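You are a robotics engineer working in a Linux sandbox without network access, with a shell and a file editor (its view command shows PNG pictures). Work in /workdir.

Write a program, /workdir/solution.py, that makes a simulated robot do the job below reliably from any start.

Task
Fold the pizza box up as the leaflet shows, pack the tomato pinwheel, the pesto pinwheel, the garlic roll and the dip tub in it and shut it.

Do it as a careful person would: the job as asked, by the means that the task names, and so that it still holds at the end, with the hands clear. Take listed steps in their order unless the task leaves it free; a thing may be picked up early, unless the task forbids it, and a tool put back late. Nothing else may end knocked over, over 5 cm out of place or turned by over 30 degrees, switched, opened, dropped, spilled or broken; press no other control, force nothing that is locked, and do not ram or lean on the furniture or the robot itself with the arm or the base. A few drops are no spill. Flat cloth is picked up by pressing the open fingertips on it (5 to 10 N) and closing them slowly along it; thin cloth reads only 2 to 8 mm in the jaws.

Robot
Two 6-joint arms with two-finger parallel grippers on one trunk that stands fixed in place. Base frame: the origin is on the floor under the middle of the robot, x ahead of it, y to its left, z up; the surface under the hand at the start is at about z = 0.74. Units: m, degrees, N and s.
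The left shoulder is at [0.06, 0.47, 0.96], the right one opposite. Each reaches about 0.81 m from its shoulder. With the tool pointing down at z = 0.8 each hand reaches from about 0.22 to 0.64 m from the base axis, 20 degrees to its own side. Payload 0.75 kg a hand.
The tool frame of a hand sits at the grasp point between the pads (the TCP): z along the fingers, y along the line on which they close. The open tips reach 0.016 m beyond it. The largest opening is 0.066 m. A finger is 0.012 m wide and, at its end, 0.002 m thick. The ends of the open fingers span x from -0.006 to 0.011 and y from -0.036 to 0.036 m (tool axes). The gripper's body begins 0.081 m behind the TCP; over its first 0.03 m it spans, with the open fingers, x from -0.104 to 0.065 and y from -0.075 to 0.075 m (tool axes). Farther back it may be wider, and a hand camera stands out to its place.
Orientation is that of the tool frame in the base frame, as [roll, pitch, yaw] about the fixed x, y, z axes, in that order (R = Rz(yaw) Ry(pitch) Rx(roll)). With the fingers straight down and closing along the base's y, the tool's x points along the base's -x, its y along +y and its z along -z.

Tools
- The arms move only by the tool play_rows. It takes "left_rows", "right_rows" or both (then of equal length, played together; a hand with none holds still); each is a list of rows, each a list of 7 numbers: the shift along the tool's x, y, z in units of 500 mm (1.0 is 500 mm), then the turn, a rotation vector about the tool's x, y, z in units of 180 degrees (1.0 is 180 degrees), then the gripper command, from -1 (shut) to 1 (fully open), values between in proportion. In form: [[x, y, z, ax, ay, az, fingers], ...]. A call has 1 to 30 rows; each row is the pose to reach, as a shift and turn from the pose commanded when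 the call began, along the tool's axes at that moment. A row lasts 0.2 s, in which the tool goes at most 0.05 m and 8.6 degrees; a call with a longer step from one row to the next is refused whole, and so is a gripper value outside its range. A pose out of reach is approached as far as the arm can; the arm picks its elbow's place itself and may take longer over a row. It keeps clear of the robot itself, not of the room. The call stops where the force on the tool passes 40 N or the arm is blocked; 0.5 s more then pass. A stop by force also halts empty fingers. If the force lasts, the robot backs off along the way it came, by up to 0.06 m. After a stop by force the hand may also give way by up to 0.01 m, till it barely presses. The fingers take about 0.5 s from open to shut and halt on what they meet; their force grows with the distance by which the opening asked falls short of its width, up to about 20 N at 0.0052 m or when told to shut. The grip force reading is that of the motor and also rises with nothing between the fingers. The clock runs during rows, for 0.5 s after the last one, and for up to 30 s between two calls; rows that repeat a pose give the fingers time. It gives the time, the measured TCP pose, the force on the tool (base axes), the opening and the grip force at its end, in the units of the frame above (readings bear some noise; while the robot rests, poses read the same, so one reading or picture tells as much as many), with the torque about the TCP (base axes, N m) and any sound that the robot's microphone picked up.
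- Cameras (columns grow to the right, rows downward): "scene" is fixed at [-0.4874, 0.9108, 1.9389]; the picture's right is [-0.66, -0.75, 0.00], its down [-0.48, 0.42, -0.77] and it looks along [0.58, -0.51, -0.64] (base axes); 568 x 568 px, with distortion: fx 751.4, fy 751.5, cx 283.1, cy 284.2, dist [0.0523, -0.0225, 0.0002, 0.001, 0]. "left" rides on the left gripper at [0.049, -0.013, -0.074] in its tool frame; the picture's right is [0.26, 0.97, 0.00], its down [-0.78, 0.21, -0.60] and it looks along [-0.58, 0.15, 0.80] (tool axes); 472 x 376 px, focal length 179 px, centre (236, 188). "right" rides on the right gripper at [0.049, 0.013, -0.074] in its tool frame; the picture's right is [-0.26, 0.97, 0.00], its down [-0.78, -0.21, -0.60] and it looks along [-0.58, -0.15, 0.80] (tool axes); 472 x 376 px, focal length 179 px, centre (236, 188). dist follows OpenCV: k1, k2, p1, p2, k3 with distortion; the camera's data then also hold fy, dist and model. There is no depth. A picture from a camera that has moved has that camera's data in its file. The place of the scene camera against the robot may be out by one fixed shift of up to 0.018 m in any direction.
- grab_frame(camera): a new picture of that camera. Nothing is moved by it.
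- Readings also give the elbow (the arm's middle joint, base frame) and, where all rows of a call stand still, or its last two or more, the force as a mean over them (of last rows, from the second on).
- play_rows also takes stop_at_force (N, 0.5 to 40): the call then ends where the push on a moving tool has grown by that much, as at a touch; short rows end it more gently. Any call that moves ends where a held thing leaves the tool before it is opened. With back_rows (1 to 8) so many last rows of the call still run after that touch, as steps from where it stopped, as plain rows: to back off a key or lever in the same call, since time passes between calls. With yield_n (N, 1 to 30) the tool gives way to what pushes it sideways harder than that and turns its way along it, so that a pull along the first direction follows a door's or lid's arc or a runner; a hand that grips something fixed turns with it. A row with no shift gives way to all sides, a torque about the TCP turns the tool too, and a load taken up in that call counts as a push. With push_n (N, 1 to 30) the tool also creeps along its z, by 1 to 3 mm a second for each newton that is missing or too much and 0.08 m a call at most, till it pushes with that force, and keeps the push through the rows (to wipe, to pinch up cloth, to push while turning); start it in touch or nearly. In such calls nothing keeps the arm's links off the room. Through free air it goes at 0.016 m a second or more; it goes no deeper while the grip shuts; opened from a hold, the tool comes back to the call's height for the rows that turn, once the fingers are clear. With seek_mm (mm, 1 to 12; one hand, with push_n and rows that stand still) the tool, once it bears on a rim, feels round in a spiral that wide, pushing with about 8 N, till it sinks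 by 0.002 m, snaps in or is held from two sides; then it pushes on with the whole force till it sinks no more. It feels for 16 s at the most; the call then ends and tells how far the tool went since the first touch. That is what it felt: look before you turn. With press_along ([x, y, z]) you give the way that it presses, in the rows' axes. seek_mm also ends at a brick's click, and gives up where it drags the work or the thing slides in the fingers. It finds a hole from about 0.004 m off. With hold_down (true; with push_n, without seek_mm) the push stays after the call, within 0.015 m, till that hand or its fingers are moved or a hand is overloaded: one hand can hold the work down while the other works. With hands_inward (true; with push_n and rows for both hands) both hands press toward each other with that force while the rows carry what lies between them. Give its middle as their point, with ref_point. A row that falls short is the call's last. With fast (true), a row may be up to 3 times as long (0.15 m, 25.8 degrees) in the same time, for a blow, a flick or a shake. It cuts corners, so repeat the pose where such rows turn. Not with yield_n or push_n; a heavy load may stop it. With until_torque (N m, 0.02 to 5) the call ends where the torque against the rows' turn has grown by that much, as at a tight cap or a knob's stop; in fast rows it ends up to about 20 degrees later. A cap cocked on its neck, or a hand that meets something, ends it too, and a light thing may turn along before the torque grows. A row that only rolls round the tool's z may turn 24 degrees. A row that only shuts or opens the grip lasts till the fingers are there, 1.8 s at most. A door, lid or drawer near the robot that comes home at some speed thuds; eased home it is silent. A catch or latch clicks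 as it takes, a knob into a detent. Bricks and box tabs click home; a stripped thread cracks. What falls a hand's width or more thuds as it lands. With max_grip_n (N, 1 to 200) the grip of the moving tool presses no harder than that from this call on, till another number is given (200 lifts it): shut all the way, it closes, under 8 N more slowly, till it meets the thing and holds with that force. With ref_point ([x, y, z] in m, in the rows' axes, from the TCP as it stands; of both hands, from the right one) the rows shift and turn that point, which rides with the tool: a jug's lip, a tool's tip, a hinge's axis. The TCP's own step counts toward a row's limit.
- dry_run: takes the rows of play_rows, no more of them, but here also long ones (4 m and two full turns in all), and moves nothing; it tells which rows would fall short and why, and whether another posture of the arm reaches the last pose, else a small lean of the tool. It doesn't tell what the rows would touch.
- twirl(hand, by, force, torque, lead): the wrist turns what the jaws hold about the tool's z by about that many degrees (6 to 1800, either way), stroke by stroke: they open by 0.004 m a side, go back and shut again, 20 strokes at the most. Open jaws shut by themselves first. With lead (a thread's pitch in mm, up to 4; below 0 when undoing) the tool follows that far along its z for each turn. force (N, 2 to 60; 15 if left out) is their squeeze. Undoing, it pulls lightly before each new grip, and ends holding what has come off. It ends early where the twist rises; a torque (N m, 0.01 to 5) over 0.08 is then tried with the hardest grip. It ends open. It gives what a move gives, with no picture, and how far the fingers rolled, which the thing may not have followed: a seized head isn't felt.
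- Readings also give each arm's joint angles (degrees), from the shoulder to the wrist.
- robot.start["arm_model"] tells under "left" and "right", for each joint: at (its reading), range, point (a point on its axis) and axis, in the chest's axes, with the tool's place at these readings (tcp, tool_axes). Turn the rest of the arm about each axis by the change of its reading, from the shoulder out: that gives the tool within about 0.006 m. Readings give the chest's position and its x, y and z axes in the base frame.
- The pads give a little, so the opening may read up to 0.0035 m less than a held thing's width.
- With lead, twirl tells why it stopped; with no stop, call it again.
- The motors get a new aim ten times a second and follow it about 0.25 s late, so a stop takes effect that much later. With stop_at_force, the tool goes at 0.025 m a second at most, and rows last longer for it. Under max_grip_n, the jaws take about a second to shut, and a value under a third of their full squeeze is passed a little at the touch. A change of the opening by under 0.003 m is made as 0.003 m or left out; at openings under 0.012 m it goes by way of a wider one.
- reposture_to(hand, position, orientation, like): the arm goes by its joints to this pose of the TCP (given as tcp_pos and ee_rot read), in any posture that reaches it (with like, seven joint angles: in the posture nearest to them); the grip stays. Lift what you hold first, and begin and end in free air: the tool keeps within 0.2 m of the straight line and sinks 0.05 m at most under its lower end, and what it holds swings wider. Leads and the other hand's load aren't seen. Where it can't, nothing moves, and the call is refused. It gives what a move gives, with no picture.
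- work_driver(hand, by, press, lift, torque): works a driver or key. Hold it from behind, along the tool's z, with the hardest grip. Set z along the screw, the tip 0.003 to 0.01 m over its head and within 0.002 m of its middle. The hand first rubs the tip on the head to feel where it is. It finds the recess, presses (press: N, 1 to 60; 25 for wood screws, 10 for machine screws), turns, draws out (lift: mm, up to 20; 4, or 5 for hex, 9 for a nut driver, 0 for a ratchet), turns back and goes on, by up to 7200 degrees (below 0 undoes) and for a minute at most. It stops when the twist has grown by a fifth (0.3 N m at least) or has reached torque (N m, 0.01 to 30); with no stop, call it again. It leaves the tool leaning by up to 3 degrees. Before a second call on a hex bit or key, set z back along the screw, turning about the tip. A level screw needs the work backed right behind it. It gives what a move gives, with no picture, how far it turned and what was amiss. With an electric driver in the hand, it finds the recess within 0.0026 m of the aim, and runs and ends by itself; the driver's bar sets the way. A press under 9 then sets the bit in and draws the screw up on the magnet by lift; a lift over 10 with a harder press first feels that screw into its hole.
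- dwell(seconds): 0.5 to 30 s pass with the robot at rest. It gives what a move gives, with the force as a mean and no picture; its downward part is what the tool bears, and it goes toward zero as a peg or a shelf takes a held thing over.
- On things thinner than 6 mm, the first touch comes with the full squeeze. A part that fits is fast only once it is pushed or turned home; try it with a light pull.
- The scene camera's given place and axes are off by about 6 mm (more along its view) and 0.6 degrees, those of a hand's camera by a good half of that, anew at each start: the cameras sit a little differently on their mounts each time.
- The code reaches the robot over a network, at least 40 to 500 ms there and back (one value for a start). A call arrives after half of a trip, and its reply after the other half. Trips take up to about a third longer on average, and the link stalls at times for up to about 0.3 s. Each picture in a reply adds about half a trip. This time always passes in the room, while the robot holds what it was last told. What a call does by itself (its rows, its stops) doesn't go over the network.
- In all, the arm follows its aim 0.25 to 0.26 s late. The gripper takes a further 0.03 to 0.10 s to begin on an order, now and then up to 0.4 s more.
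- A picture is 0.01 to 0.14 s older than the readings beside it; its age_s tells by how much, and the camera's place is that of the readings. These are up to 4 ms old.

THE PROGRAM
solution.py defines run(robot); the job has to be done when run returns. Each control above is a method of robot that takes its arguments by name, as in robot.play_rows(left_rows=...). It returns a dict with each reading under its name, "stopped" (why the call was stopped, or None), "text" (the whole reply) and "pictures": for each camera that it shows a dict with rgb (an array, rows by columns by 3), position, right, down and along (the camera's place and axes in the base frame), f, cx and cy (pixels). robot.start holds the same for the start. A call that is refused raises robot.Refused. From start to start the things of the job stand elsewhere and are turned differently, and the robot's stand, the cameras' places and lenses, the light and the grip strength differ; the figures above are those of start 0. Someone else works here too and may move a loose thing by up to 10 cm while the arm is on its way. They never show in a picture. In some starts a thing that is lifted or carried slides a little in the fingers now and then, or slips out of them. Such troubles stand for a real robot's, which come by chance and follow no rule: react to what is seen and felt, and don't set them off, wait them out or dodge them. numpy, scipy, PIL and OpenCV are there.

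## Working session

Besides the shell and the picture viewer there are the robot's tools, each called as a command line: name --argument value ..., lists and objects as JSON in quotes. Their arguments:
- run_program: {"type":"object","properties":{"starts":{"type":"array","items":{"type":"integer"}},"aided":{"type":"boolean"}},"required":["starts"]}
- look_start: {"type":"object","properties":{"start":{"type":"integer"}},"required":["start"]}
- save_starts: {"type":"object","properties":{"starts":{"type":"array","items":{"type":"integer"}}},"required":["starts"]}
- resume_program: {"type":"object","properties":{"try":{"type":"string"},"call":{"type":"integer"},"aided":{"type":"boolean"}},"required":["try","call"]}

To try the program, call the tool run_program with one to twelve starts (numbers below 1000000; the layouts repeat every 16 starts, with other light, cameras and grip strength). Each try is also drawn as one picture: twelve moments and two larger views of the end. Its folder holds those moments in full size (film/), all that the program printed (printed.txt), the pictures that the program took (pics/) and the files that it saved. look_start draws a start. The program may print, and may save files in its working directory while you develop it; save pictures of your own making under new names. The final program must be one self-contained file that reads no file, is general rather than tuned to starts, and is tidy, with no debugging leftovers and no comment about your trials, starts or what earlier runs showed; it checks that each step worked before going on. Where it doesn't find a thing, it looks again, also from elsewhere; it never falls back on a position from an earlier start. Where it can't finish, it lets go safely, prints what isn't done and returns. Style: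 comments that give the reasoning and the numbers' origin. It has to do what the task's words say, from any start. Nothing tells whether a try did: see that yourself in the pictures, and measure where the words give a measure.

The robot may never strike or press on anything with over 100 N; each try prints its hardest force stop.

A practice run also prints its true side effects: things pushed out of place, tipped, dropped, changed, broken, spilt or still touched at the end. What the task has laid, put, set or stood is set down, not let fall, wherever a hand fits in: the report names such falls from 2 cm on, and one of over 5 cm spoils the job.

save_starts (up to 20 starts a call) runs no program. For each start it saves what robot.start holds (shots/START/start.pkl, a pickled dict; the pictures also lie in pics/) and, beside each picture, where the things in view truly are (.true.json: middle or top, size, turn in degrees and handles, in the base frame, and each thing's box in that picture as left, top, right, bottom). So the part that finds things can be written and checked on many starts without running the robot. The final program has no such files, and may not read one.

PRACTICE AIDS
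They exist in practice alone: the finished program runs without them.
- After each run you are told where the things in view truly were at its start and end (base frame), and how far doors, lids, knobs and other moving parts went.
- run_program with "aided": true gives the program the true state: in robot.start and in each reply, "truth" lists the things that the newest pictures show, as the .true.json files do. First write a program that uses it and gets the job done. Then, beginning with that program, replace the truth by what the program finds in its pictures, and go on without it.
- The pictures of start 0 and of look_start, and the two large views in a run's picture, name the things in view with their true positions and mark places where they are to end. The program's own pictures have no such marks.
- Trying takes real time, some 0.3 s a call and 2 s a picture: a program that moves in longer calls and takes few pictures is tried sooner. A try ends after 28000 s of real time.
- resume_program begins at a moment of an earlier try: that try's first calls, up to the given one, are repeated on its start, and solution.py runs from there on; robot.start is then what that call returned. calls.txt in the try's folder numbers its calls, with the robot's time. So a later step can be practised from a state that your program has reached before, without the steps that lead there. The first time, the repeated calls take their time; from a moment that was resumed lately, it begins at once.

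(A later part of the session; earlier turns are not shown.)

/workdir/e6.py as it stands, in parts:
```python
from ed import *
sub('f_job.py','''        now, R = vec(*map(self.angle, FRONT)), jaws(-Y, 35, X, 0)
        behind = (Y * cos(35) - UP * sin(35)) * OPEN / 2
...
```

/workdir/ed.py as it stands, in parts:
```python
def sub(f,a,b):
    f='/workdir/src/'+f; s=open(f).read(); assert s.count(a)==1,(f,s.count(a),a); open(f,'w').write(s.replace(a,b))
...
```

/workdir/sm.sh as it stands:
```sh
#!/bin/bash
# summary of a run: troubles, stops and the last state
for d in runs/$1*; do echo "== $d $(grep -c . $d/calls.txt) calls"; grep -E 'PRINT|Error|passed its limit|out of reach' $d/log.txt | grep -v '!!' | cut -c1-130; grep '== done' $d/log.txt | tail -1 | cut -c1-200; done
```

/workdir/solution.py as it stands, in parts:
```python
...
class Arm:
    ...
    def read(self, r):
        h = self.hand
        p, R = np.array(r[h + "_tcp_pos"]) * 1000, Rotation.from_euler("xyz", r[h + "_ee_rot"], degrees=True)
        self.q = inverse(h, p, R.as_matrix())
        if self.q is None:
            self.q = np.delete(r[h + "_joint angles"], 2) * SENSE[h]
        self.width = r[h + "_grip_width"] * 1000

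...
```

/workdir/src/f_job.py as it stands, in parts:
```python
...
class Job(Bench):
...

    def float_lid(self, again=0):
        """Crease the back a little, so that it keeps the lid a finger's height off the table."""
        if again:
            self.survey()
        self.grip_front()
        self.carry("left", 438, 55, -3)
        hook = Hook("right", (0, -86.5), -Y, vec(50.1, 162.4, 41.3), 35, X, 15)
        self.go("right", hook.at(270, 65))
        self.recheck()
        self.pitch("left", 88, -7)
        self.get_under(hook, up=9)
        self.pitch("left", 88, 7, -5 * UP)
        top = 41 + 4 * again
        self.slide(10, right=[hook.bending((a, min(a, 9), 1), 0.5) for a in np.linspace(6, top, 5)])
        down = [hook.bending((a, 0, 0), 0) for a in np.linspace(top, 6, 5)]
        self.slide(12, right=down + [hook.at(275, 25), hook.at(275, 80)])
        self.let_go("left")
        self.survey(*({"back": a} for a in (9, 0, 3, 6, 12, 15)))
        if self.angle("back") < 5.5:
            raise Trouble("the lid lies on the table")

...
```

run_program --starts '[1333,1338,1339,1340,1341,1342,1343,1344]'

```text
start 1333: the program ran to its end; ended at 811 s after 398 calls; force stops 0; side effects: none; picture: runs/117_start1333/film.png
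truly, at the start (base frame, m): pizza box middle [0.449, -0.02, 0.741], turned -170.0 degrees; tomato pinwheel middle [0.366, 0.259, 0.764], turned -57.0 degrees; pizza box inside top [0.449, -0.022, 0.743], turned -170.0 degrees; pesto pinwheel middle [0.423, 0.325, 0.764], turned 73.0 degrees; garlic roll middle [0.486, 0.264, 0.767], turned -87.0 degrees; dip tub middle [0.541, 0.331, 0.767], turned -87.0 degrees; serving board middle [0.453, 0.295, 0.746], turned -87.0 degrees; pizza box inner wall middle [0.419, 0.145, 0.741], turned to 0.0 degrees (shut 90.0, open 0.0); pizza box right side middle [0.344, -0.039, 0.741], turned to 0.0 degrees (shut 90.0, open 0.0); pizza box right front ear middle [0.324, 0.071, 0.741], turned to -0.0 degrees (shut 90.0, open 0.0); pizza box wall top middle [0.424, 0.118, 0.741], turned to -0.0 degrees (shut 90.0, open 0.0); pizza box front wall middle [0.429, 0.09, 0.741], turned to -0.0 degrees (shut 90.0, open 0.0); pizza box right back ear middle [0.364, -0.149, 0.741], turned to 0.0 degrees (shut 90.0, open 0.0); pizza box left front ear middle [0.534, 0.109, 0.741], turned to -0.0 degrees (shut 90.0, open 0.0); pizza box back wall middle [0.469, -0.13, 0.741], turned to -0.0 degrees (shut 90.0, open 0.0); pizza box left side middle [0.554, -0.001, 0.741], turned to 0.0 degrees (shut 90.0, open 0.0)
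truly, at the end (base frame, m): pizza box middle [0.394, -0.028, 0.741], turned -176.0 degrees; serving board middle [0.453, 0.295, 0.746], turned -87.0 degrees; pizza box back wall middle [0.4, -0.115, 0.767], turned to 87.7 degrees (shut 90.0, open 0.0); pizza box wall top middle [0.388, 0.056, 0.792], turned to 88.2 degrees (shut 90.0, open 0.0); pizza box front wall middle [0.388, 0.059, 0.767], turned to 89.4 degrees (shut 90.0, open 0.0); pizza box inner wall middle [0.389, 0.052, 0.767], turned to 91.0 degrees (shut 90.0, open 0.0); pizza box right lid wing middle [0.32, -0.037, 0.771], turned to 96.8 degrees (shut 90.0, open 0.0); pizza box right side middle [0.313, -0.033, 0.767], turned to 89.4 degrees (shut 90.0, open 0.0); pizza box lid middle [0.395, -0.035, 0.79], turned to 93.1 degrees (shut 90.0, open 0.0)
truly, parts that move: pizza box inner wall turns from 90 (shut) to 0 (open) degrees: 0 at the start, 0 to 110.4 on the way, 91 at the end; pizza box right side turns from 90 (shut) to 0 (open) degrees: 0 at the start, -7.7 to 142.6 on the way, 89.4 at the end; pizza box right front ear turns from 90 (shut) to 0 (open) degrees: -0 at the start, -16.5 to 146 on the way, 89.6 at the end; pizza box wall top turns from 90 (shut) to 0 (open) degrees: -0 at the start, -0 to 98.2 on the way, 88.2 at the end; pizza box front wall turns from 90 (shut) to 0 (open) degrees: -0 at the start, -0 to 91.4 on the way, 89.4 at the end; pizza box right back ear turns from 90 (shut) to 0 (open) degrees: 0 at the start, -16.5 to 172 on the way, 91.2 at the end; pizza box left front ear turns from 90 (shut) to 0 (open) degrees: -0 at the start, -5.5 to 151.8 on the way, 89.6 at the end; pizza box back wall turns from 90 (shut) to 0 (open) degrees: -0 at the start, -2.3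 to 90.6 on the way, 87.7 at the end
[398] The box is folded, packed and shut.

start 1338: the program ran to its end; ended at 897 s after 409 calls; force stops 0; side effects: none; picture: runs/117_start1338/film.png
truly, at the start (base frame, m): pizza box middle [0.412, -0.052, 0.741], turned -162.0 degrees; tomato pinwheel middle [0.396, 0.335, 0.764], turned -83.0 degrees; pizza box inside top [0.412, -0.053, 0.743], turned -162.0 degrees; pesto pinwheel middle [0.476, 0.371, 0.764], turned 47.0 degrees; garlic roll middle [0.507, 0.289, 0.767], turned -113.0 degrees; dip tub middle [0.585, 0.325, 0.767], turned -113.0 degrees; serving board middle [0.49, 0.33, 0.746], turned -113.0 degrees; pizza box right front ear middle [0.276, 0.023, 0.741], turned to -0.0 degrees (shut 90.0, open 0.0); pizza box right side middle [0.31, -0.084, 0.741], turned to 0.0 degrees (shut 90.0, open 0.0); pizza box front wall middle [0.378, 0.055, 0.741], turned to -0.0 degrees (shut 90.0, open 0.0); pizza box wall top middle [0.369, 0.082, 0.741], turned to -0.0 degrees (shut 90.0, open 0.0); pizza box inner wall middle [0.361, 0.108, 0.741], turned to 0.0 degrees (shut 90.0, open 0.0); pizza box right back ear middle [0.344, -0.19, 0.741], turned to 0.0 degrees (shut 90.0, open 0.0); pizza box back wall middle [0.446, -0.158, 0.741], turned to -0.0 degrees (shut 90.0, open 0.0); pizza box left front ear middle [0.479, 0.088, 0.741], turned to -0.0 degrees (shut 90.0, open 0.0); pizza box left side middle [0.513, -0.019, 0.741], turned to 0.0 degrees (shut 90.0, open 0.0)
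truly, at the end (base frame, m): pizza box middle [0.394, -0.023, 0.741], turned -175.0 degrees; serving board middle [0.49, 0.33, 0.746], turned -113.0 degrees; pizza box back wall middle [0.401, -0.11, 0.767], turned to 87.5 degrees (shut 90.0, open 0.0); pizza box wall top middle [0.387, 0.061, 0.792], turned to 90.2 degrees (shut 90.0, open 0.0); pizza box front wall middle [0.387, 0.064, 0.767], turned to 89.4 degrees (shut 90.0, open 0.0); pizza box lid flap middle [0.388, 0.052, 0.776], turned to 88.7 degrees (shut 90.0, open 0.0); pizza box right lid wing middle [0.32, -0.032, 0.775], turned to 97.5 degrees (shut 90.0, open 0.0); pizza box right side middle [0.312, -0.029, 0.767], turned to 89.4 degrees (shut 90.0, open 0.0); pizza box lid middle [0.394, -0.03, 0.794], turned to 90.7 degrees (shut 90.0, open 0.0)
truly, parts that move: pizza box right front ear turns from 90 (shut) to 0 (open) degrees: -0 at the start, -23.3 to 156.1 on the way, 89.6 at the end; pizza box right side turns from 90 (shut) to 0 (open) degrees: 0 at the start, -5.1 to 144.9 on the way, 89.4 at the end; pizza box front wall turns from 90 (shut) to 0 (open) degrees: -0 at the start, -0 to 91.2 on the way, 89.4 at the end; pizza box wall top turns from 90 (shut) to 0 (open) degrees: -0 at the start, -0 to 97.4 on the way, 90.2 at the end; pizza box inner wall turns from 90 (shut) to 0 (open) degrees: 0 at the start, 0 to 107.5 on the way, 89 at the end; pizza box right back ear turns from 90 (shut) to 0 (open) degrees: 0 at the start, -23.3 to 172 on the way, 91.6 at the end; pizza box back wall turns from 90 (shut) to 0 (open) degrees: -0 at the start, -1.4 to 90.6 on the way, 87.5 at the end; pizza box left front ear turns from 90 (shut) to 0 (open) degrees: -0 at the start, -12.3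 to 145.6 on the way, 89.6 at the end
[409] The box is folded, packed and shut.

start 1339: the program ran to its end; ended at 861 s after 418 calls; force stops 0; side effects: none; picture: runs/117_start1339/film.png
truly, at the start (base frame, m): pizza box middle [0.499, -0.012, 0.741], turned 167.0 degrees; tomato pinwheel middle [0.391, 0.284, 0.764], turned -73.0 degrees; pizza box inside top [0.498, -0.014, 0.743], turned 167.0 degrees; pesto pinwheel middle [0.464, 0.333, 0.764], turned 57.0 degrees; garlic roll middle [0.508, 0.257, 0.767], turned -103.0 degrees; dip tub middle [0.579, 0.307, 0.767], turned -103.0 degrees; serving board middle [0.484, 0.296, 0.746], turned -103.0 degrees; pizza box right side middle [0.395, 0.011, 0.741], turned to 0.0 degrees (shut 90.0, open 0.0); pizza box right back ear middle [0.371, -0.098, 0.741], turned to 0.0 degrees (shut 90.0, open 0.0); pizza box back wall middle [0.474, -0.121, 0.741], turned to -0.0 degrees (shut 90.0, open 0.0); pizza box right front ear middle [0.419, 0.121, 0.741], turned to -0.0 degrees (shut 90.0, open 0.0); pizza box right lid wing middle [0.356, -0.207, 0.741], turned to 0.0 degrees (shut 90.0, open 0.0); pizza box front wall middle [0.523, 0.097, 0.741], turned to -0.0 degrees (shut 90.0, open 0.0); pizza box inner wall middle [0.535, 0.152, 0.741], turned to 0.0 degrees (shut 90.0, open 0.0); pizza box lid middle [0.451, -0.225, 0.741], turned to 0.0 degrees (shut 90.0, open 0.0); pizza box wall top middle [0.529, 0.125, 0.741], turned to -0.0 degrees (shut 90.0, open 0.0)
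truly, at the end (base frame, m): pizza box middle [0.389, -0.021, 0.741], turned -175.0 degrees; serving board middle [0.484, 0.296, 0.746], turned -103.0 degrees; pizza box right back ear middle [0.343, -0.109, 0.767], turned to 91.0 degrees (shut 90.0, open 0.0); pizza box back wall middle [0.397, -0.109, 0.767], turned to 87.6 degrees (shut 90.0, open 0.0); pizza box wall top middle [0.381, 0.062, 0.792], turned to 89.5 degrees (shut 90.0, open 0.0); pizza box front wall middle [0.381, 0.065, 0.767], turned to 89.4 degrees (shut 90.0, open 0.0); pizza box inner wall middle [0.382, 0.058, 0.767], turned to 89.7 degrees (shut 90.0, open 0.0); pizza box lid flap middle [0.382, 0.054, 0.77], turned to 87.0 degrees (shut 90.0, open 0.0); pizza box right lid wing middle [0.315, -0.032, 0.772], turned to 96.2 degrees (shut 90.0, open 0.0); pizza box right side middle [0.308, -0.029, 0.767], turned to 89.4 degrees (shut 90.0, open 0.0); pizza box lid middle [0.39, -0.028, 0.791], turned to 92.7 degrees (shut 90.0, open 0.0)
truly, parts that move: pizza box right side turns from 90 (shut) to 0 (open) degrees: 0 at the start, -4.9 to 142.4 on the way, 89.4 at the end; pizza box right back ear turns from 90 (shut) to 0 (open) degrees: 0 at the start, -16.1 to 172 on the way, 91 at the end; pizza box back wall turns from 90 (shut) to 0 (open) degrees: -0 at the start, -1 to 90.6 on the way, 87.6 at the end; pizza box right front ear turns from 90 (shut) to 0 (open) degrees: -0 at the start, -16.1 to 155.8 on the way, 89.6 at the end; pizza box right lid wing turns from 90 (shut) to 0 (open) degrees: 0 at the start, 0 to 172 on the way, 96.2 at the end; pizza box front wall turns from 90 (shut) to 0 (open) degrees: -0 at the start, -0 to 91.3 on the way, 89.4 at the end; pizza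 box inner wall turns from 90 (shut) to 0 (open) degrees: 0 at the start, 0 to 112 on the way, 89.7 at the end; pizza box lid turns from 90 (shut) to 0 (open) degrees: 0 at the start, -1.7 to 92.7 on the way, 92.7 at the end
[418] The box is folded, packed and shut.

start 1340: the program ran to its end; ended at 866 s after 409 calls; force stops 0; side effects: none; picture: runs/117_start1340/film.png
truly, at the start (base frame, m): pizza box middle [0.436, -0.01, 0.741], turned 170.0 degrees; tomato pinwheel middle [0.328, 0.251, 0.764], turned -59.0 degrees; pizza box inside top [0.436, -0.012, 0.743], turned 170.0 degrees; pesto pinwheel middle [0.387, 0.316, 0.764], turned 71.0 degrees; garlic roll middle [0.448, 0.253, 0.767], turned -89.0 degrees; dip tub middle [0.505, 0.317, 0.767], turned -89.0 degrees; pizza box right side middle [0.331, 0.009, 0.741], turned to 0.0 degrees (shut 90.0, open 0.0); pizza box right back ear middle [0.312, -0.101, 0.741], turned to 0.0 degrees (shut 90.0, open 0.0); pizza box back wall middle [0.416, -0.12, 0.741], turned to -0.0 degrees (shut 90.0, open 0.0); pizza box right front ear middle [0.351, 0.119, 0.741], turned to -0.0 degrees (shut 90.0, open 0.0); pizza box front wall middle [0.456, 0.1, 0.741], turned to -0.0 degrees (shut 90.0, open 0.0); pizza box right lid wing middle [0.302, -0.211, 0.741], turned to 0.0 degrees (shut 90.0, open 0.0); pizza box left side middle [0.541, -0.029, 0.741], turned to 0.0 degrees (shut 90.0, open 0.0); pizza box lid middle [0.398, -0.225, 0.741], turned to 0.0 degrees (shut 90.0, open 0.0); pizza box wall top middle [0.461, 0.128, 0.741], turned to -0.0 degrees (shut 90.0, open 0.0); pizza box left back ear middle [0.521, -0.138, 0.741], turned to 0.0 degrees (shut 90.0, open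 0.0)
truly, at the end (base frame, m): pizza box middle [0.398, -0.021, 0.741], turned -174.0 degrees; serving board middle [0.415, 0.284, 0.746], turned -89.0 degrees; pizza box back wall middle [0.407, -0.108, 0.767], turned to 87.5 degrees (shut 90.0, open 0.0); pizza box wall top middle [0.389, 0.062, 0.792], turned to 90.2 degrees (shut 90.0, open 0.0); pizza box front wall middle [0.388, 0.066, 0.767], turned to 89.4 degrees (shut 90.0, open 0.0); pizza box lid flap middle [0.39, 0.054, 0.773], turned to 87.8 degrees (shut 90.0, open 0.0); pizza box right lid wing middle [0.324, -0.032, 0.773], turned to 96.6 degrees (shut 90.0, open 0.0); pizza box right side middle [0.316, -0.029, 0.767], turned to 89.6 degrees (shut 90.0, open 0.0); pizza box lid middle [0.398, -0.028, 0.792], turned to 91.8 degrees (shut 90.0, open 0.0)
truly, parts that move: pizza box right side turns from 90 (shut) to 0 (open) degrees: 0 at the start, -5 to 143.9 on the way, 89.6 at the end; pizza box right back ear turns from 90 (shut) to 0 (open) degrees: 0 at the start, -20.4 to 172 on the way, 93.4 at the end; pizza box back wall turns from 90 (shut) to 0 (open) degrees: -0 at the start, -0.9 to 90.6 on the way, 87.5 at the end; pizza box right front ear turns from 90 (shut) to 0 (open) degrees: -0 at the start, -20.4 to 154.5 on the way, 89.6 at the end; pizza box front wall turns from 90 (shut) to 0 (open) degrees: -0 at the start, -0 to 90.8 on the way, 89.4 at the end; pizza box right lid wing turns from 90 (shut) to 0 (open) degrees: 0 at the start, 0 to 172 on the way, 96.6 at the end; pizza box left side turns from 90 (shut) to 0 (open) degrees: 0 at the start, 0 to 142.3 on the way, 89.6 at the end; pizza box lid turns from 90 (shut) to 0 (open) degrees: 0 at the start, -2 to 91.8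 on the way, 91.8 at the end
[409] The box is folded, packed and shut.

start 1341: the program ran to its end; ended at 897 s after 420 calls; force stops 0; side effects: none; picture: runs/117_start1341/film.png
truly, at the start (base frame, m): pizza box middle [0.416, -0.017, 0.741], turned -172.0 degrees; tomato pinwheel middle [0.354, 0.251, 0.764], turned -53.0 degrees; pizza box inside top [0.416, -0.019, 0.743], turned -172.0 degrees; pesto pinwheel middle [0.406, 0.321, 0.764], turned 77.0 degrees; garlic roll middle [0.473, 0.264, 0.767], turned -83.0 degrees; dip tub middle [0.523, 0.335, 0.767], turned -83.0 degrees; pizza box right side middle [0.31, -0.032, 0.741], turned to 0.0 degrees (shut 90.0, open 0.0); pizza box right front ear middle [0.294, 0.079, 0.741], turned to -0.0 degrees (shut 90.0, open 0.0); pizza box right back ear middle [0.327, -0.142, 0.741], turned to 0.0 degrees (shut 90.0, open 0.0); pizza box front wall middle [0.399, 0.094, 0.741], turned to -0.0 degrees (shut 90.0, open 0.0); pizza box wall top middle [0.395, 0.122, 0.741], turned to -0.0 degrees (shut 90.0, open 0.0); pizza box back wall middle [0.432, -0.127, 0.741], turned to -0.0 degrees (shut 90.0, open 0.0); pizza box inner wall middle [0.391, 0.149, 0.741], turned to 0.0 degrees (shut 90.0, open 0.0); serving board middle [0.437, 0.293, 0.746], turned -83.0 degrees; pizza box left side middle [0.521, -0.001, 0.741], turned to 0.0 degrees (shut 90.0, open 0.0); pizza box left front ear middle [0.505, 0.11, 0.741], turned to -0.0 degrees (shut 90.0, open 0.0)
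truly, at the end (base frame, m): pizza box middle [0.389, -0.027, 0.741], turned -177.0 degrees; serving board middle [0.437, 0.293, 0.746], turned -83.0 degrees; pizza box back wall middle [0.394, -0.115, 0.767], turned to 87.7 degrees (shut 90.0, open 0.0); pizza box wall top middle [0.383, 0.056, 0.792], turned to 89.2 degrees (shut 90.0, open 0.0); pizza box front wall middle [0.383, 0.059, 0.767], turned to 89.4 degrees (shut 90.0, open 0.0); pizza box inner wall middle [0.384, 0.052, 0.767], turned to 90.0 degrees (shut 90.0, open 0.0); pizza box right lid wing middle [0.314, -0.036, 0.772], turned to 97.2 degrees (shut 90.0, open 0.0); pizza box lid flap middle [0.384, 0.048, 0.77], turned to 87.1 degrees (shut 90.0, open 0.0); pizza box right side middle [0.307, -0.032, 0.767], turned to 89.4 degrees (shut 90.0, open 0.0); pizza box lid middle [0.389, -0.034, 0.791], turned to 92.7 degrees (shut 90.0, open 0.0)
truly, parts that move: pizza box right side turns from 90 (shut) to 0 (open) degrees: 0 at the start, -4 to 144 on the way, 89.4 at the end; pizza box right front ear turns from 90 (shut) to 0 (open) degrees: -0 at the start, -20.9 to 156.8 on the way, 89.6 at the end; pizza box right back ear turns from 90 (shut) to 0 (open) degrees: 0 at the start, -20.8 to 172 on the way, 91.8 at the end; pizza box front wall turns from 90 (shut) to 0 (open) degrees: -0 at the start, -0 to 91.1 on the way, 89.4 at the end; pizza box wall top turns from 90 (shut) to 0 (open) degrees: -0 at the start, -0 to 95.5 on the way, 89.2 at the end; pizza box back wall turns from 90 (shut) to 0 (open) degrees: -0 at the start, -0.8 to 90.6 on the way, 87.7 at the end; pizza box inner wall turns from 90 (shut) to 0 (open) degrees: 0 at the start, 0 to 107.6 on the way, 90 at the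 end; pizza box left side turns from 90 (shut) to 0 (open) degrees: 0 at the start, 0 to 139.4 on the way, 89.4 at the end
[307] packing the tomato pinwheel: stopped in row 6 (left hand): the held thing left the tool; the commanded pose is now the measured one
[420] The box is folded, packed and shut.

start 1342: the program ran to its end; ended at 941 s after 412 calls; force stops 0; side effects: none; picture: runs/117_start1342/film.png
truly, at the start (base frame, m): pizza box middle [0.425, -0.042, 0.741], turned -159.0 degrees; tomato pinwheel middle [0.379, 0.229, 0.764], turned -60.0 degrees; pizza box inside top [0.426, -0.044, 0.743], turned -159.0 degrees; pesto pinwheel middle [0.439, 0.294, 0.764], turned 70.0 degrees; garlic roll middle [0.499, 0.23, 0.767], turned -90.0 degrees; dip tub middle [0.557, 0.295, 0.767], turned -90.0 degrees; pizza box right side middle [0.325, -0.08, 0.741], turned to -0.0 degrees (shut 90.0, open 0.0); pizza box right back ear middle [0.364, -0.184, 0.741], turned to 0.0 degrees (shut 90.0, open 0.0); pizza box right front ear middle [0.286, 0.025, 0.741], turned to -0.0 degrees (shut 90.0, open 0.0); pizza box back wall middle [0.464, -0.147, 0.741], turned to -0.0 degrees (shut 90.0, open 0.0); serving board middle [0.467, 0.262, 0.746], turned -90.0 degrees; pizza box front wall middle [0.385, 0.062, 0.741], turned to -0.0 degrees (shut 90.0, open 0.0); pizza box wall top middle [0.375, 0.089, 0.741], turned to -0.0 degrees (shut 90.0, open 0.0); pizza box left side middle [0.525, -0.005, 0.741], turned to 0.0 degrees (shut 90.0, open 0.0); pizza box inner wall middle [0.366, 0.115, 0.741], turned to 0.0 degrees (shut 90.0, open 0.0); pizza box right lid wing middle [0.413, -0.284, 0.741], turned to 0.0 degrees (shut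 90.0, open 0.0)
truly, at the end (base frame, m): pizza box middle [0.396, -0.028, 0.741], turned -176.0 degrees; serving board middle [0.467, 0.262, 0.746], turned -90.0 degrees; pizza box back wall middle [0.403, -0.116, 0.767], turned to 87.5 degrees (shut 90.0, open 0.0); pizza box wall top middle [0.39, 0.055, 0.792], turned to 89.0 degrees (shut 90.0, open 0.0); pizza box front wall middle [0.389, 0.058, 0.767], turned to 89.4 degrees (shut 90.0, open 0.0); pizza box lid flap middle [0.39, 0.047, 0.774], turned to 88.2 degrees (shut 90.0, open 0.0); pizza box right lid wing middle [0.322, -0.037, 0.774], turned to 98.7 degrees (shut 90.0, open 0.0); pizza box right side middle [0.314, -0.035, 0.767], turned to 89.4 degrees (shut 90.0, open 0.0); pizza box lid middle [0.396, -0.036, 0.793], turned to 91.3 degrees (shut 90.0, open 0.0)
truly, parts that move: pizza box right side turns from 90 (shut) to 0 (open) degrees: -0 at the start, -6 to 145 on the way, 89.4 at the end; pizza box right back ear turns from 90 (shut) to 0 (open) degrees: 0 at the start, -23.7 to 172 on the way, 90.2 at the end; pizza box right front ear turns from 90 (shut) to 0 (open) degrees: -0 at the start, -23.7 to 154.5 on the way, 89.6 at the end; pizza box back wall turns from 90 (shut) to 0 (open) degrees: -0 at the start, -0.8 to 90.6 on the way, 87.5 at the end; pizza box front wall turns from 90 (shut) to 0 (open) degrees: -0 at the start, -0 to 91 on the way, 89.4 at the end; pizza box wall top turns from 90 (shut) to 0 (open) degrees: -0 at the start, -0 to 97.5 on the way, 89 at the end; pizza box left side turns from 90 (shut) to 0 (open) degrees: 0 at the start, 0 to 140.3 on the way, 89.6 at the end; pizza box inner wall turns from 90 (shut) to 0 (open) degrees: 0 at the start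, 0 to 108.2 on the way, 90.2 at the end
[412] The box is folded, packed and shut.

start 1343: the program ran to its end; ended at 891 s after 409 calls; force stops 0; side effects: none; picture: runs/117_start1343/film.png
truly, at the start (base frame, m): pizza box middle [0.462, -0.059, 0.741], turned 172.0 degrees; tomato pinwheel middle [0.397, 0.281, 0.764], turned -74.0 degrees; pizza box inside top [0.461, -0.06, 0.743], turned 172.0 degrees; pesto pinwheel middle [0.471, 0.328, 0.764], turned 56.0 degrees; garlic roll middle [0.513, 0.251, 0.767], turned -104.0 degrees; dip tub middle [0.585, 0.299, 0.767], turned -104.0 degrees; serving board middle [0.49, 0.29, 0.746], turned -104.0 degrees; pizza box right side middle [0.356, -0.044, 0.741], turned to 0.0 degrees (shut 90.0, open 0.0); pizza box right back ear middle [0.341, -0.155, 0.741], turned to 0.0 degrees (shut 90.0, open 0.0); pizza box right front ear middle [0.371, 0.067, 0.741], turned to -0.0 degrees (shut 90.0, open 0.0); pizza box back wall middle [0.447, -0.169, 0.741], turned to -0.0 degrees (shut 90.0, open 0.0); pizza box front wall middle [0.476, 0.052, 0.741], turned to -0.0 degrees (shut 90.0, open 0.0); pizza box wall top middle [0.48, 0.08, 0.741], turned to -0.0 degrees (shut 90.0, open 0.0); pizza box right lid wing middle [0.337, -0.265, 0.741], turned to 0.0 degrees (shut 90.0, open 0.0); pizza box inner wall middle [0.484, 0.108, 0.741], turned to 0.0 degrees (shut 90.0, open 0.0); pizza box lid middle [0.433, -0.275, 0.741], turned to 0.0 degrees (shut 90.0, open 0.0)
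truly, at the end (base frame, m): pizza box middle [0.401, -0.027, 0.741], turned -176.0 degrees; serving board middle [0.49, 0.29, 0.746], turned -104.0 degrees; pizza box back wall middle [0.408, -0.115, 0.767], turned to 87.7 degrees (shut 90.0, open 0.0); pizza box wall top middle [0.395, 0.056, 0.792], turned to 89.4 degrees (shut 90.0, open 0.0); pizza box front wall middle [0.394, 0.059, 0.767], turned to 89.4 degrees (shut 90.0, open 0.0); pizza box inner wall middle [0.395, 0.052, 0.767], turned to 89.8 degrees (shut 90.0, open 0.0); pizza box right lid wing middle [0.327, -0.037, 0.771], turned to 97.0 degrees (shut 90.0, open 0.0); pizza box right side middle [0.32, -0.034, 0.767], turned to 89.4 degrees (shut 90.0, open 0.0); pizza box lid middle [0.402, -0.034, 0.791], turned to 93.0 degrees (shut 90.0, open 0.0)
truly, parts that move: pizza box right side turns from 90 (shut) to 0 (open) degrees: 0 at the start, -6.7 to 142.6 on the way, 89.4 at the end; pizza box right back ear turns from 90 (shut) to 0 (open) degrees: 0 at the start, -16.4 to 172 on the way, 91.9 at the end; pizza box right front ear turns from 90 (shut) to 0 (open) degrees: -0 at the start, -16.5 to 154.1 on the way, 89.6 at the end; pizza box back wall turns from 90 (shut) to 0 (open) degrees: -0 at the start, -1.3 to 90.6 on the way, 87.7 at the end; pizza box front wall turns from 90 (shut) to 0 (open) degrees: -0 at the start, -0 to 91 on the way, 89.4 at the end; pizza box wall top turns from 90 (shut) to 0 (open) degrees: -0 at the start, -0.1 to 97.7 on the way, 89.4 at the end; pizza box right lid wing turns from 90 (shut) to 0 (open) degrees: 0 at the start, 0 to 172 on the way, 97 at the end; pizza box inner wall turns from 90 (shut) to 0 (open) degrees: 0 at the start, -0.1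 to 110.4 on the way, 89.8 at the end
[409] The box is folded, packed and shut.

start 1344: the program ran to its end; ended at 935 s after 412 calls; force stops 0; side effects: none; picture: runs/117_start1344/film.png
truly, at the start (base frame, m): pizza box middle [0.477, -0.007, 0.741], turned -158.0 degrees; tomato pinwheel middle [0.357, 0.265, 0.764], turned -60.0 degrees; pizza box inside top [0.478, -0.008, 0.743], turned -158.0 degrees; pesto pinwheel middle [0.417, 0.329, 0.764], turned 70.0 degrees; garlic roll middle [0.477, 0.265, 0.767], turned -90.0 degrees; dip tub middle [0.535, 0.33, 0.767], turned -90.0 degrees; serving board middle [0.445, 0.297, 0.746], turned -90.0 degrees; pizza box right front ear middle [0.336, 0.057, 0.741], turned to -0.0 degrees (shut 90.0, open 0.0); pizza box right side middle [0.379, -0.047, 0.741], turned to 0.0 degrees (shut 90.0, open 0.0); pizza box inner wall middle [0.414, 0.149, 0.741], turned to 0.0 degrees (shut 90.0, open 0.0); pizza box wall top middle [0.424, 0.123, 0.741], turned to -0.0 degrees (shut 90.0, open 0.0); pizza box front wall middle [0.435, 0.097, 0.741], turned to -0.0 degrees (shut 90.0, open 0.0); pizza box right back ear middle [0.421, -0.15, 0.741], turned to 0.0 degrees (shut 90.0, open 0.0); pizza box left front ear middle [0.534, 0.138, 0.741], turned to -0.0 degrees (shut 90.0, open 0.0); pizza box back wall middle [0.52, -0.11, 0.741], turned to -0.0 degrees (shut 90.0, open 0.0); pizza box left side middle [0.576, 0.033, 0.741], turned to 0.0 degrees (shut 90.0, open 0.0)
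truly, at the end (base frame, m): pizza box middle [0.395, -0.026, 0.741], turned -176.0 degrees; serving board middle [0.445, 0.297, 0.746], turned -90.0 degrees; pizza box right back ear middle [0.346, -0.111, 0.767], turned to 92.0 degrees (shut 90.0, open 0.0); pizza box back wall middle [0.4, -0.113, 0.767], turned to 87.7 degrees (shut 90.0, open 0.0); pizza box wall top middle [0.389, 0.058, 0.791], turned to 90.8 degrees (shut 90.0, open 0.0); pizza box front wall middle [0.389, 0.061, 0.767], turned to 89.4 degrees (shut 90.0, open 0.0); pizza box right lid wing middle [0.321, -0.034, 0.774], turned to 97.9 degrees (shut 90.0, open 0.0); pizza box inner wall middle [0.389, 0.054, 0.767], turned to 88.4 degrees (shut 90.0, open 0.0); pizza box lid flap middle [0.39, 0.049, 0.773], turned to 88.1 degrees (shut 90.0, open 0.0); pizza box right side middle [0.313, -0.031, 0.767], turned to 89.4 degrees (shut 90.0, open 0.0); pizza box lid middle [0.395, -0.033, 0.793], turned to 91.5 degrees (shut 90.0, open 0.0)
truly, parts that move: pizza box right front ear turns from 90 (shut) to 0 (open) degrees: -0 at the start, -21.1 to 156.2 on the way, 89.6 at the end; pizza box right side turns from 90 (shut) to 0 (open) degrees: 0 at the start, -4.5 to 143.9 on the way, 89.4 at the end; pizza box inner wall turns from 90 (shut) to 0 (open) degrees: 0 at the start, 0 to 106.3 on the way, 88.4 at the end; pizza box wall top turns from 90 (shut) to 0 (open) degrees: -0 at the start, -0 to 97.8 on the way, 90.8 at the end; pizza box front wall turns from 90 (shut) to 0 (open) degrees: -0 at the start, -0 to 90.8 on the way, 89.4 at the end; pizza box right back ear turns from 90 (shut) to 0 (open) degrees: 0 at the start, -21.1 to 172 on the way, 92 at the end; pizza box left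 front ear turns from 90 (shut) to 0 (open) degrees: -0 at the start, -10.5 to 139.1 on the way, 89.6 at the end; pizza box back wall turns from 90 (shut) to 0 (open) degrees: -0 at the start, -1.7 to 90.6 on the way, 87.7 at the end
[412] The box is folded, packed and shut.
```

```bash
cd /workdir; for d in runs/0[6-9]* runs/1*; do if grep -q "packing.*held thing" $d/printed.txt 2>/dev/null; then echo "$d: $(grep 'packing' $d/printed.txt | grep -v 'Not done' | cut -c1-75 | tr '\n' '|') => $(tail -1 $d/printed.txt | cut -c1-60)"; fi; done; cat endm.py; ./sm.sh 117
```

```text
runs/063_start52: [322] packing the pesto pinwheel: stopped in row 6 (left hand): the held th| => [415] The box is folded, packed and shut.
runs/065_start53: [306] packing the tomato pinwheel: emulated slip|[343] packing the pesto pinwheel: stopped in row 10 (left hand): the held t|[375] packing the garlic roll: emulated slip|[408] packing the garlic roll: the garlic roll is not to be seen|[440] packing the dip tub: emulated slip| => [440] packing the dip tub: emulated slip
runs/069_start1009: [332] packing the pesto pinwheel: stopped in row 7 (left hand): the held th| => [431] The box is folded, packed and shut.
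runs/083_start1211: packing the pesto pinwheel: stopped in row 7 (left hand): the held thing le| => The box is folded, packed and shut.
runs/114_start1325: [317] packing the pesto pinwheel: stopped in row 7 (left hand): the held th| => [416] The box is folded, packed and shut.
runs/117_start1341: [307] packing the tomato pinwheel: stopped in row 6 (left hand): the held t| => [420] The box is folded, packed and shut.
import json,sys,glob,os,cv2,numpy as np
run=sys.argv[1]
rows=[]
for d in sorted(glob.glob(f'runs/{run}_start*')):
    sc=sorted(glob.glob(d+'/pics/*_scene.png'),key=lambda f:int(os.path.basename(f).split('_')[0]))
    lf=sorted(glob.glob(d+'/pics/*_left.png'),key=lambda f:int(os.path.basename(f).split('_')[0]))
    n=lambda f:int(os.path.basename(f).split('_')[0])
    scn={n(f) for f in sc}
    # last left picture that stands alone (the look after the last food was put down)
    alone=[f for f in lf if n(f)-1 not in scn]
    a=cv2.imread(alone[-1]); a=cv2.resize(a[20:340,76:396],(210,210),interpolation=cv2.INTER_AREA)
    e=cv2.imread(sorted(glob.glob(d+'/film/*.png'))[-1]); j=json.load(open(sc[-1][:-4]+'.json')); q=np.array([j['right'],j['down'],j['along']])@(np.array([.395,-.025,.77])-j['position']); u=(q[:2]/q[2]*j['f']+[j['cx'],j['cy']])*e.shape[1]/cv2.imread(sc[-1]).shape[1]; w=int(0.34*j['f']/q[2]); e=cv2.resize(cv2.getRectSubPix(e,(w,w),tuple(map(float,u))),(210,210))
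    t=np.hstack([a,e]); cv2.putText(t,d.split('start')[1],(3,14),0,0.5,(0,255,255),1)
    rows.append(t)
while len(rows)%3: rows.append(np.zeros_like(rows[0]))
cv2.imwrite('v/end.png',np.vstack([np.hstack(rows[i:i+3]) for i in range(0,len(rows),3)]))
== runs/117_start1333 398 calls
[398] PRINT The box is folded, packed and shut.
[394] == done shutting the lid t 794.0 
== runs/117_start1338 409 calls
[409] PRINT The box is folded, packed and shut.
[405] == done shutting the lid t 879.6 
== runs/117_start1339 418 calls
[418] PRINT The box is folded, packed and shut.
[414] == done shutting the lid t 844.3 
== runs/117_start1340 409 calls
[409] PRINT The box is folded, packed and shut.
[405] == done shutting the lid t 848.8 
== runs/117_start1341 420 calls
[307] PRINT packing the tomato pinwheel: stopped in row 6 (left hand): the held thing left the tool; the commanded pose is now the
[420] PRINT The box is folded, packed and shut.
[416] == done shutting the lid t 878.6 
== runs/117_start1342 412 calls
[412] PRINT The box is folded, packed and shut.
[408] == done shutting the lid t 922.2 
== runs/117_start1343 409 calls
[409] PRINT The box is folded, packed and shut.
[405] == done shutting the lid t 873.7 
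== runs/117_start1344 412 calls
[412] PRINT The box is folded, packed and shut.
[408] == done shutting the lid t 915.9 
```

```bash
cd /workdir; python3 - <<'E'
s=open('endm.py').read()
s=s.replace("e=cv2.imread(sorted(glob.glob(d+'/film/*.png'))[-1])","e=cv2.imread(sc[-1])")
open('endm.py','w').write(s)
from ed import *
sub('f_job.py','def float_lid(self, again=0):','def float_lid(self, again):')
E
python3 build.py final && python3 lint.py; cp solution.py final_118.py; cp -r src src_118; diff final_115.py final_118.py
```

```text
long []
blank []
1857 lines
461c461
<     def search(self, cams, span, turns, gain=0.06):
---
>     def search(self, cams, span, turns, gain=0.07):
464c464,465
<         Returns whether it moved, and the share of its area that is now seen on card, summed over the cameras."""
---
>         Returns whether it moved, and its score: the share of its area seen on card, summed over the cameras.
>         Bare table counts twice against a place; else one in plain view could beat the true one under an arm."""
473c474,478
<             maps[k] += cam.sample(cam.card, cam.project(grid), 0) * ((grid - cam.p) @ cam.R[:, 2] > 25)
---
>             ray = grid - cam.p
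>             card = cam.sample(cam.card, cam.project(grid), 0) * (ray @ cam.R[:, 2] > 25)
>             # In some light the wooden floor passes for card, so sight lines past the table's edge don't count.
>             on_table = ray[..., 0] * (cam.p[2] - TABLE) > ray[..., 2] * (cam.p[0] - TABLE_EDGE)
>             maps[k] += np.where(card < 0, 2 * card, card * on_table)
1366a1372,1373
>         if again:
>             self.survey()
1380a1388,1389
>         if again:
>             self.survey()
1481a1491,1492
>         if again and not self.top_creased:
>             self.survey()
1519c1530
<     def float_lid(self, again=0):
---
>     def float_lid(self, again):
1520a1532,1533
>         if again:
>             self.survey()
```

run_program --starts '[1345,1346,1347,1348,1349,1350,1351,1352,1353,1354,1355,1356]'

```text
start 1345: the program ran to its end; ended at 931 s after 411 calls; force stops 0; side effects: none; picture: runs/118_start1345/film.png
truly, at the start (base frame, m): pizza box middle [0.445, -0.038, 0.741], turned 170.0 degrees; tomato pinwheel middle [0.37, 0.253, 0.764], turned -40.0 degrees; pizza box inside top [0.445, -0.04, 0.743], turned 170.0 degrees; pesto pinwheel middle [0.404, 0.334, 0.764], turned 90.0 degrees; garlic roll middle [0.483, 0.295, 0.767], turned -70.0 degrees; dip tub middle [0.515, 0.375, 0.767], turned -70.0 degrees; pizza box right side middle [0.341, -0.019, 0.741], turned to 0.0 degrees (shut 90.0, open 0.0); pizza box right back ear middle [0.321, -0.128, 0.741], turned to 0.0 degrees (shut 90.0, open 0.0); serving board middle [0.442, 0.314, 0.746], turned -70.0 degrees; pizza box back wall middle [0.425, -0.148, 0.741], turned to -0.0 degrees (shut 90.0, open 0.0); pizza box right front ear middle [0.361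, 0.092, 0.741], turned to -0.0 degrees (shut 90.0, open 0.0); pizza box front wall middle [0.466, 0.072, 0.741], turned to -0.0 degrees (shut 90.0, open 0.0); pizza box wall top middle [0.471, 0.1, 0.741], turned to -0.0 degrees (shut 90.0, open 0.0); pizza box right lid wing middle [0.31, -0.239, 0.741], turned to 0.0 degrees (shut 90.0, open 0.0); pizza box left side middle [0.55, -0.058, 0.741], turned to 0.0 degrees (shut 90.0, open 0.0); pizza box inner wall middle [0.476, 0.127, 0.741], turned to 0.0 degrees (shut 90.0, open 0.0)
truly, at the end (base frame, m): pizza box middle [0.395, -0.032, 0.741], turned -176.0 degrees; serving board middle [0.442, 0.314, 0.746], turned -70.0 degrees; pizza box right back ear middle [0.348, -0.118, 0.767], turned to 91.6 degrees (shut 90.0, open 0.0); pizza box back wall middle [0.401, -0.119, 0.767], turned to 87.7 degrees (shut 90.0, open 0.0); pizza box wall top middle [0.39, 0.052, 0.792], turned to 90.3 degrees (shut 90.0, open 0.0); pizza box front wall middle [0.389, 0.055, 0.767], turned to 89.4 degrees (shut 90.0, open 0.0); pizza box right lid wing middle [0.321, -0.041, 0.771], turned to 97.7 degrees (shut 90.0, open 0.0); pizza box inner wall middle [0.39, 0.048, 0.767], turned to 88.9 degrees (shut 90.0, open 0.0); pizza box right side middle [0.314, -0.037, 0.767], turned to 89.5 degrees (shut 90.0, open 0.0); pizza box lid flap middle [0.39, 0.044, 0.768], turned to 86.5 degrees (shut 90.0, open 0.0); pizza box lid middle [0.396, -0.039, 0.79], turned to 93.2 degrees (shut 90.0, open 0.0)
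truly, parts that move: pizza box right side turns from 90 (shut) to 0 (open) degrees: 0 at the start, -2.5 to 143.5 on the way, 89.5 at the end; pizza box right back ear turns from 90 (shut) to 0 (open) degrees: 0 at the start, -19.8 to 172 on the way, 91.6 at the end; pizza box back wall turns from 90 (shut) to 0 (open) degrees: -0 at the start, -0.7 to 90.7 on the way, 87.7 at the end; pizza box right front ear turns from 90 (shut) to 0 (open) degrees: -0 at the start, -19.8 to 155.9 on the way, 89.6 at the end; pizza box front wall turns from 90 (shut) to 0 (open) degrees: -0 at the start, -0 to 90.8 on the way, 89.4 at the end; pizza box wall top turns from 90 (shut) to 0 (open) degrees: -0 at the start, -0 to 97.5 on the way, 90.3 at the end; pizza box right lid wing turns from 90 (shut) to 0 (open) degrees: 0 at the start, 0 to 172 on the way, 97.7 at the end; pizza box left side turns from 90 (shut) to 0 (open) degrees: 0 at the start, 0 to 140.2 on the way, 89.5 at the end
The box is folded, packed and shut.

start 1346: the program ran to its end; ended at 848 s after 399 calls; force stops 0; side effects: none; picture: runs/118_start1346/film.png
truly, at the start (base frame, m): pizza box middle [0.409, -0.041, 0.741], turned -171.0 degrees; tomato pinwheel middle [0.348, 0.283, 0.764], turned -73.0 degrees; pizza box inside top [0.409, -0.042, 0.743], turned -171.0 degrees; pesto pinwheel middle [0.42, 0.333, 0.764], turned 57.0 degrees; garlic roll middle [0.465, 0.257, 0.767], turned -103.0 degrees; dip tub middle [0.536, 0.307, 0.767], turned -103.0 degrees; pizza box right front ear middle [0.286, 0.053, 0.741], turned to -0.0 degrees (shut 90.0, open 0.0); pizza box right side middle [0.303, -0.058, 0.741], turned to 0.0 degrees (shut 90.0, open 0.0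); pizza box front wall middle [0.391, 0.07, 0.741], turned to -0.0 degrees (shut 90.0, open 0.0); pizza box wall top middle [0.386, 0.098, 0.741], turned to -0.0 degrees (shut 90.0, open 0.0); pizza box inner wall middle [0.382, 0.125, 0.741], turned to 0.0 degrees (shut 90.0, open 0.0); pizza box right back ear middle [0.321, -0.167, 0.741], turned to 0.0 degrees (shut 90.0, open 0.0); serving board middle [0.441, 0.295, 0.746], turned -103.0 degrees; pizza box back wall middle [0.426, -0.151, 0.741], turned to -0.0 degrees (shut 90.0, open 0.0); pizza box left front ear middle [0.496, 0.087, 0.741], turned to -0.0 degrees (shut 90.0, open 0.0); pizza box left side middle [0.514, -0.024, 0.741], turned to 0.0 degrees (shut 90.0, open 0.0)
truly, at the end (base frame, m): pizza box middle [0.389, -0.021, 0.741], turned -175.0 degrees; serving board middle [0.441, 0.295, 0.746], turned -103.0 degrees; pizza box back wall middle [0.397, -0.108, 0.767], turned to 87.8 degrees (shut 90.0, open 0.0); pizza box wall top middle [0.382, 0.062, 0.792], turned to 89.9 degrees (shut 90.0, open 0.0); pizza box front wall middle [0.382, 0.065, 0.767], turned to 89.4 degrees (shut 90.0, open 0.0); pizza box inner wall middle [0.382, 0.058, 0.767], turned to 89.3 degrees (shut 90.0, open 0.0); pizza box lid flap middle [0.383, 0.054, 0.77], turned to 87.1 degrees (shut 90.0, open 0.0); pizza box right lid wing middle [0.315, -0.031, 0.772], turned to 96.8 degrees (shut 90.0, open 0.0); pizza box right side middle [0.308, -0.028, 0.767], turned to 89.4 degrees (shut 90.0, open 0.0); pizza box lid middle [0.39, -0.028, 0.791], turned to 92.6 degrees (shut 90.0, open 0.0)
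truly, parts that move: pizza box right front ear turns from 90 (shut) to 0 (open) degrees: -0 at the start, -18.6 to 155.7 on the way, 89.6 at the end; pizza box right side turns from 90 (shut) to 0 (open) degrees: 0 at the start, -3.3 to 143.3 on the way, 89.4 at the end; pizza box front wall turns from 90 (shut) to 0 (open) degrees: -0 at the start, -0 to 91.2 on the way, 89.4 at the end; pizza box wall top turns from 90 (shut) to 0 (open) degrees: -0 at the start, -0 to 96.8 on the way, 89.9 at the end; pizza box inner wall turns from 90 (shut) to 0 (open) degrees: 0 at the start, 0 to 112 on the way, 89.3 at the end; pizza box right back ear turns from 90 (shut) to 0 (open) degrees: 0 at the start, -18.6 to 172 on the way, 92.3 at the end; pizza box back wall turns from 90 (shut) to 0 (open) degrees: -0 at the start, -0.6 to 90.6 on the way, 87.8 at the end; pizza box left front ear turns from 90 (shut) to 0 (open) degrees: -0 at the start, -12.5 to 151 on the way, 89.6 at the end
The box is folded, packed and shut.

start 1347: the program ran to its end; ended at 913 s after 417 calls; force stops 0; side effects: none; picture: runs/118_start1347/film.png
truly, at the start (base frame, m): pizza box middle [0.412, -0.002, 0.741], turned 151.0 degrees; tomato pinwheel middle [0.387, 0.252, 0.764], turned -62.0 degrees; pizza box inside top [0.411, -0.003, 0.743], turned 151.0 degrees; pesto pinwheel middle [0.449, 0.314, 0.764], turned 68.0 degrees; garlic roll middle [0.507, 0.248, 0.767], turned -92.0 degrees; dip tub middle [0.567, 0.31, 0.767], turned -92.0 degrees; pizza box right back ear middle [0.265, -0.047, 0.741], turned to 0.0 degrees (shut 90.0, open 0.0); pizza box right side middle [0.319, 0.051, 0.741], turned to -0.0 degrees (shut 90.0, open 0.0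); serving board middle [0.476, 0.281, 0.746], turned -92.0 degrees; pizza box back wall middle [0.357, -0.099, 0.741], turned to -0.0 degrees (shut 90.0, open 0.0); pizza box right lid wing middle [0.219, -0.148, 0.741], turned to 0.0 degrees (shut 90.0, open 0.0); pizza box right front ear middle [0.374, 0.149, 0.741], turned to -0.0 degrees (shut 90.0, open 0.0); pizza box lid middle [0.305, -0.192, 0.741], turned to -0.0 degrees (shut 90.0, open 0.0); pizza box front wall middle [0.467, 0.096, 0.741], turned to -0.0 degrees (shut 90.0, open 0.0); pizza box left back ear middle [0.45, -0.151, 0.741], turned to 0.0 degrees (shut 90.0, open 0.0); pizza box left side middle [0.505, -0.054, 0.741], turned to -0.0 degrees (shut 90.0, open 0.0)
truly, at the end (base frame, m): pizza box middle [0.396, -0.028, 0.741], turned -176.0 degrees; serving board middle [0.476, 0.281, 0.746], turned -92.0 degrees; pizza box back wall middle [0.403, -0.115, 0.767], turned to 87.6 degrees (shut 90.0, open 0.0); pizza box wall top middle [0.389, 0.056, 0.792], turned to 88.4 degrees (shut 90.0, open 0.0); pizza box front wall middle [0.389, 0.059, 0.767], turned to 89.4 degrees (shut 90.0, open 0.0); pizza box right lid wing middle [0.322, -0.037, 0.772], turned to 97.4 degrees (shut 90.0, open 0.0); pizza box lid flap middle [0.39, 0.048, 0.771], turned to 87.4 degrees (shut 90.0, open 0.0); pizza box right side middle [0.314, -0.034, 0.767], turned to 89.3 degrees (shut 90.0, open 0.0); pizza box lid middle [0.396, -0.035, 0.792], turned to 92.3 degrees (shut 90.0, open 0.0)
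truly, parts that move: pizza box right back ear turns from 90 (shut) to 0 (open) degrees: 0 at the start, -23.5 to 172 on the way, 90.4 at the end; pizza box right side turns from 90 (shut) to 0 (open) degrees: -0 at the start, -4.5 to 145.1 on the way, 89.3 at the end; pizza box back wall turns from 90 (shut) to 0 (open) degrees: -0 at the start, -0.9 to 90.6 on the way, 87.6 at the end; pizza box right lid wing turns from 90 (shut) to 0 (open) degrees: 0 at the start, 0 to 172 on the way, 97.4 at the end; pizza box right front ear turns from 90 (shut) to 0 (open) degrees: -0 at the start, -23.5 to 155.8 on the way, 89.6 at the end; pizza box lid turns from 90 (shut) to 0 (open) degrees: -0 at the start, -1.6 to 92.3 on the way, 92.3 at the end; pizza box front wall turns from 90 (shut) to 0 (open) degrees: -0 at the start, -0 to 90.8 on the way, 89.4 at the end; pizza box left back ear turns from 90 (shut) to 0 (open) degrees: 0 at the start, -9.6 to 172 on the way, 90.7 at the end
The box is folded, packed and shut.

start 1348: the program ran to its end; ended at 859 s after 411 calls; force stops 0; side effects: none; picture: runs/118_start1348/film.png
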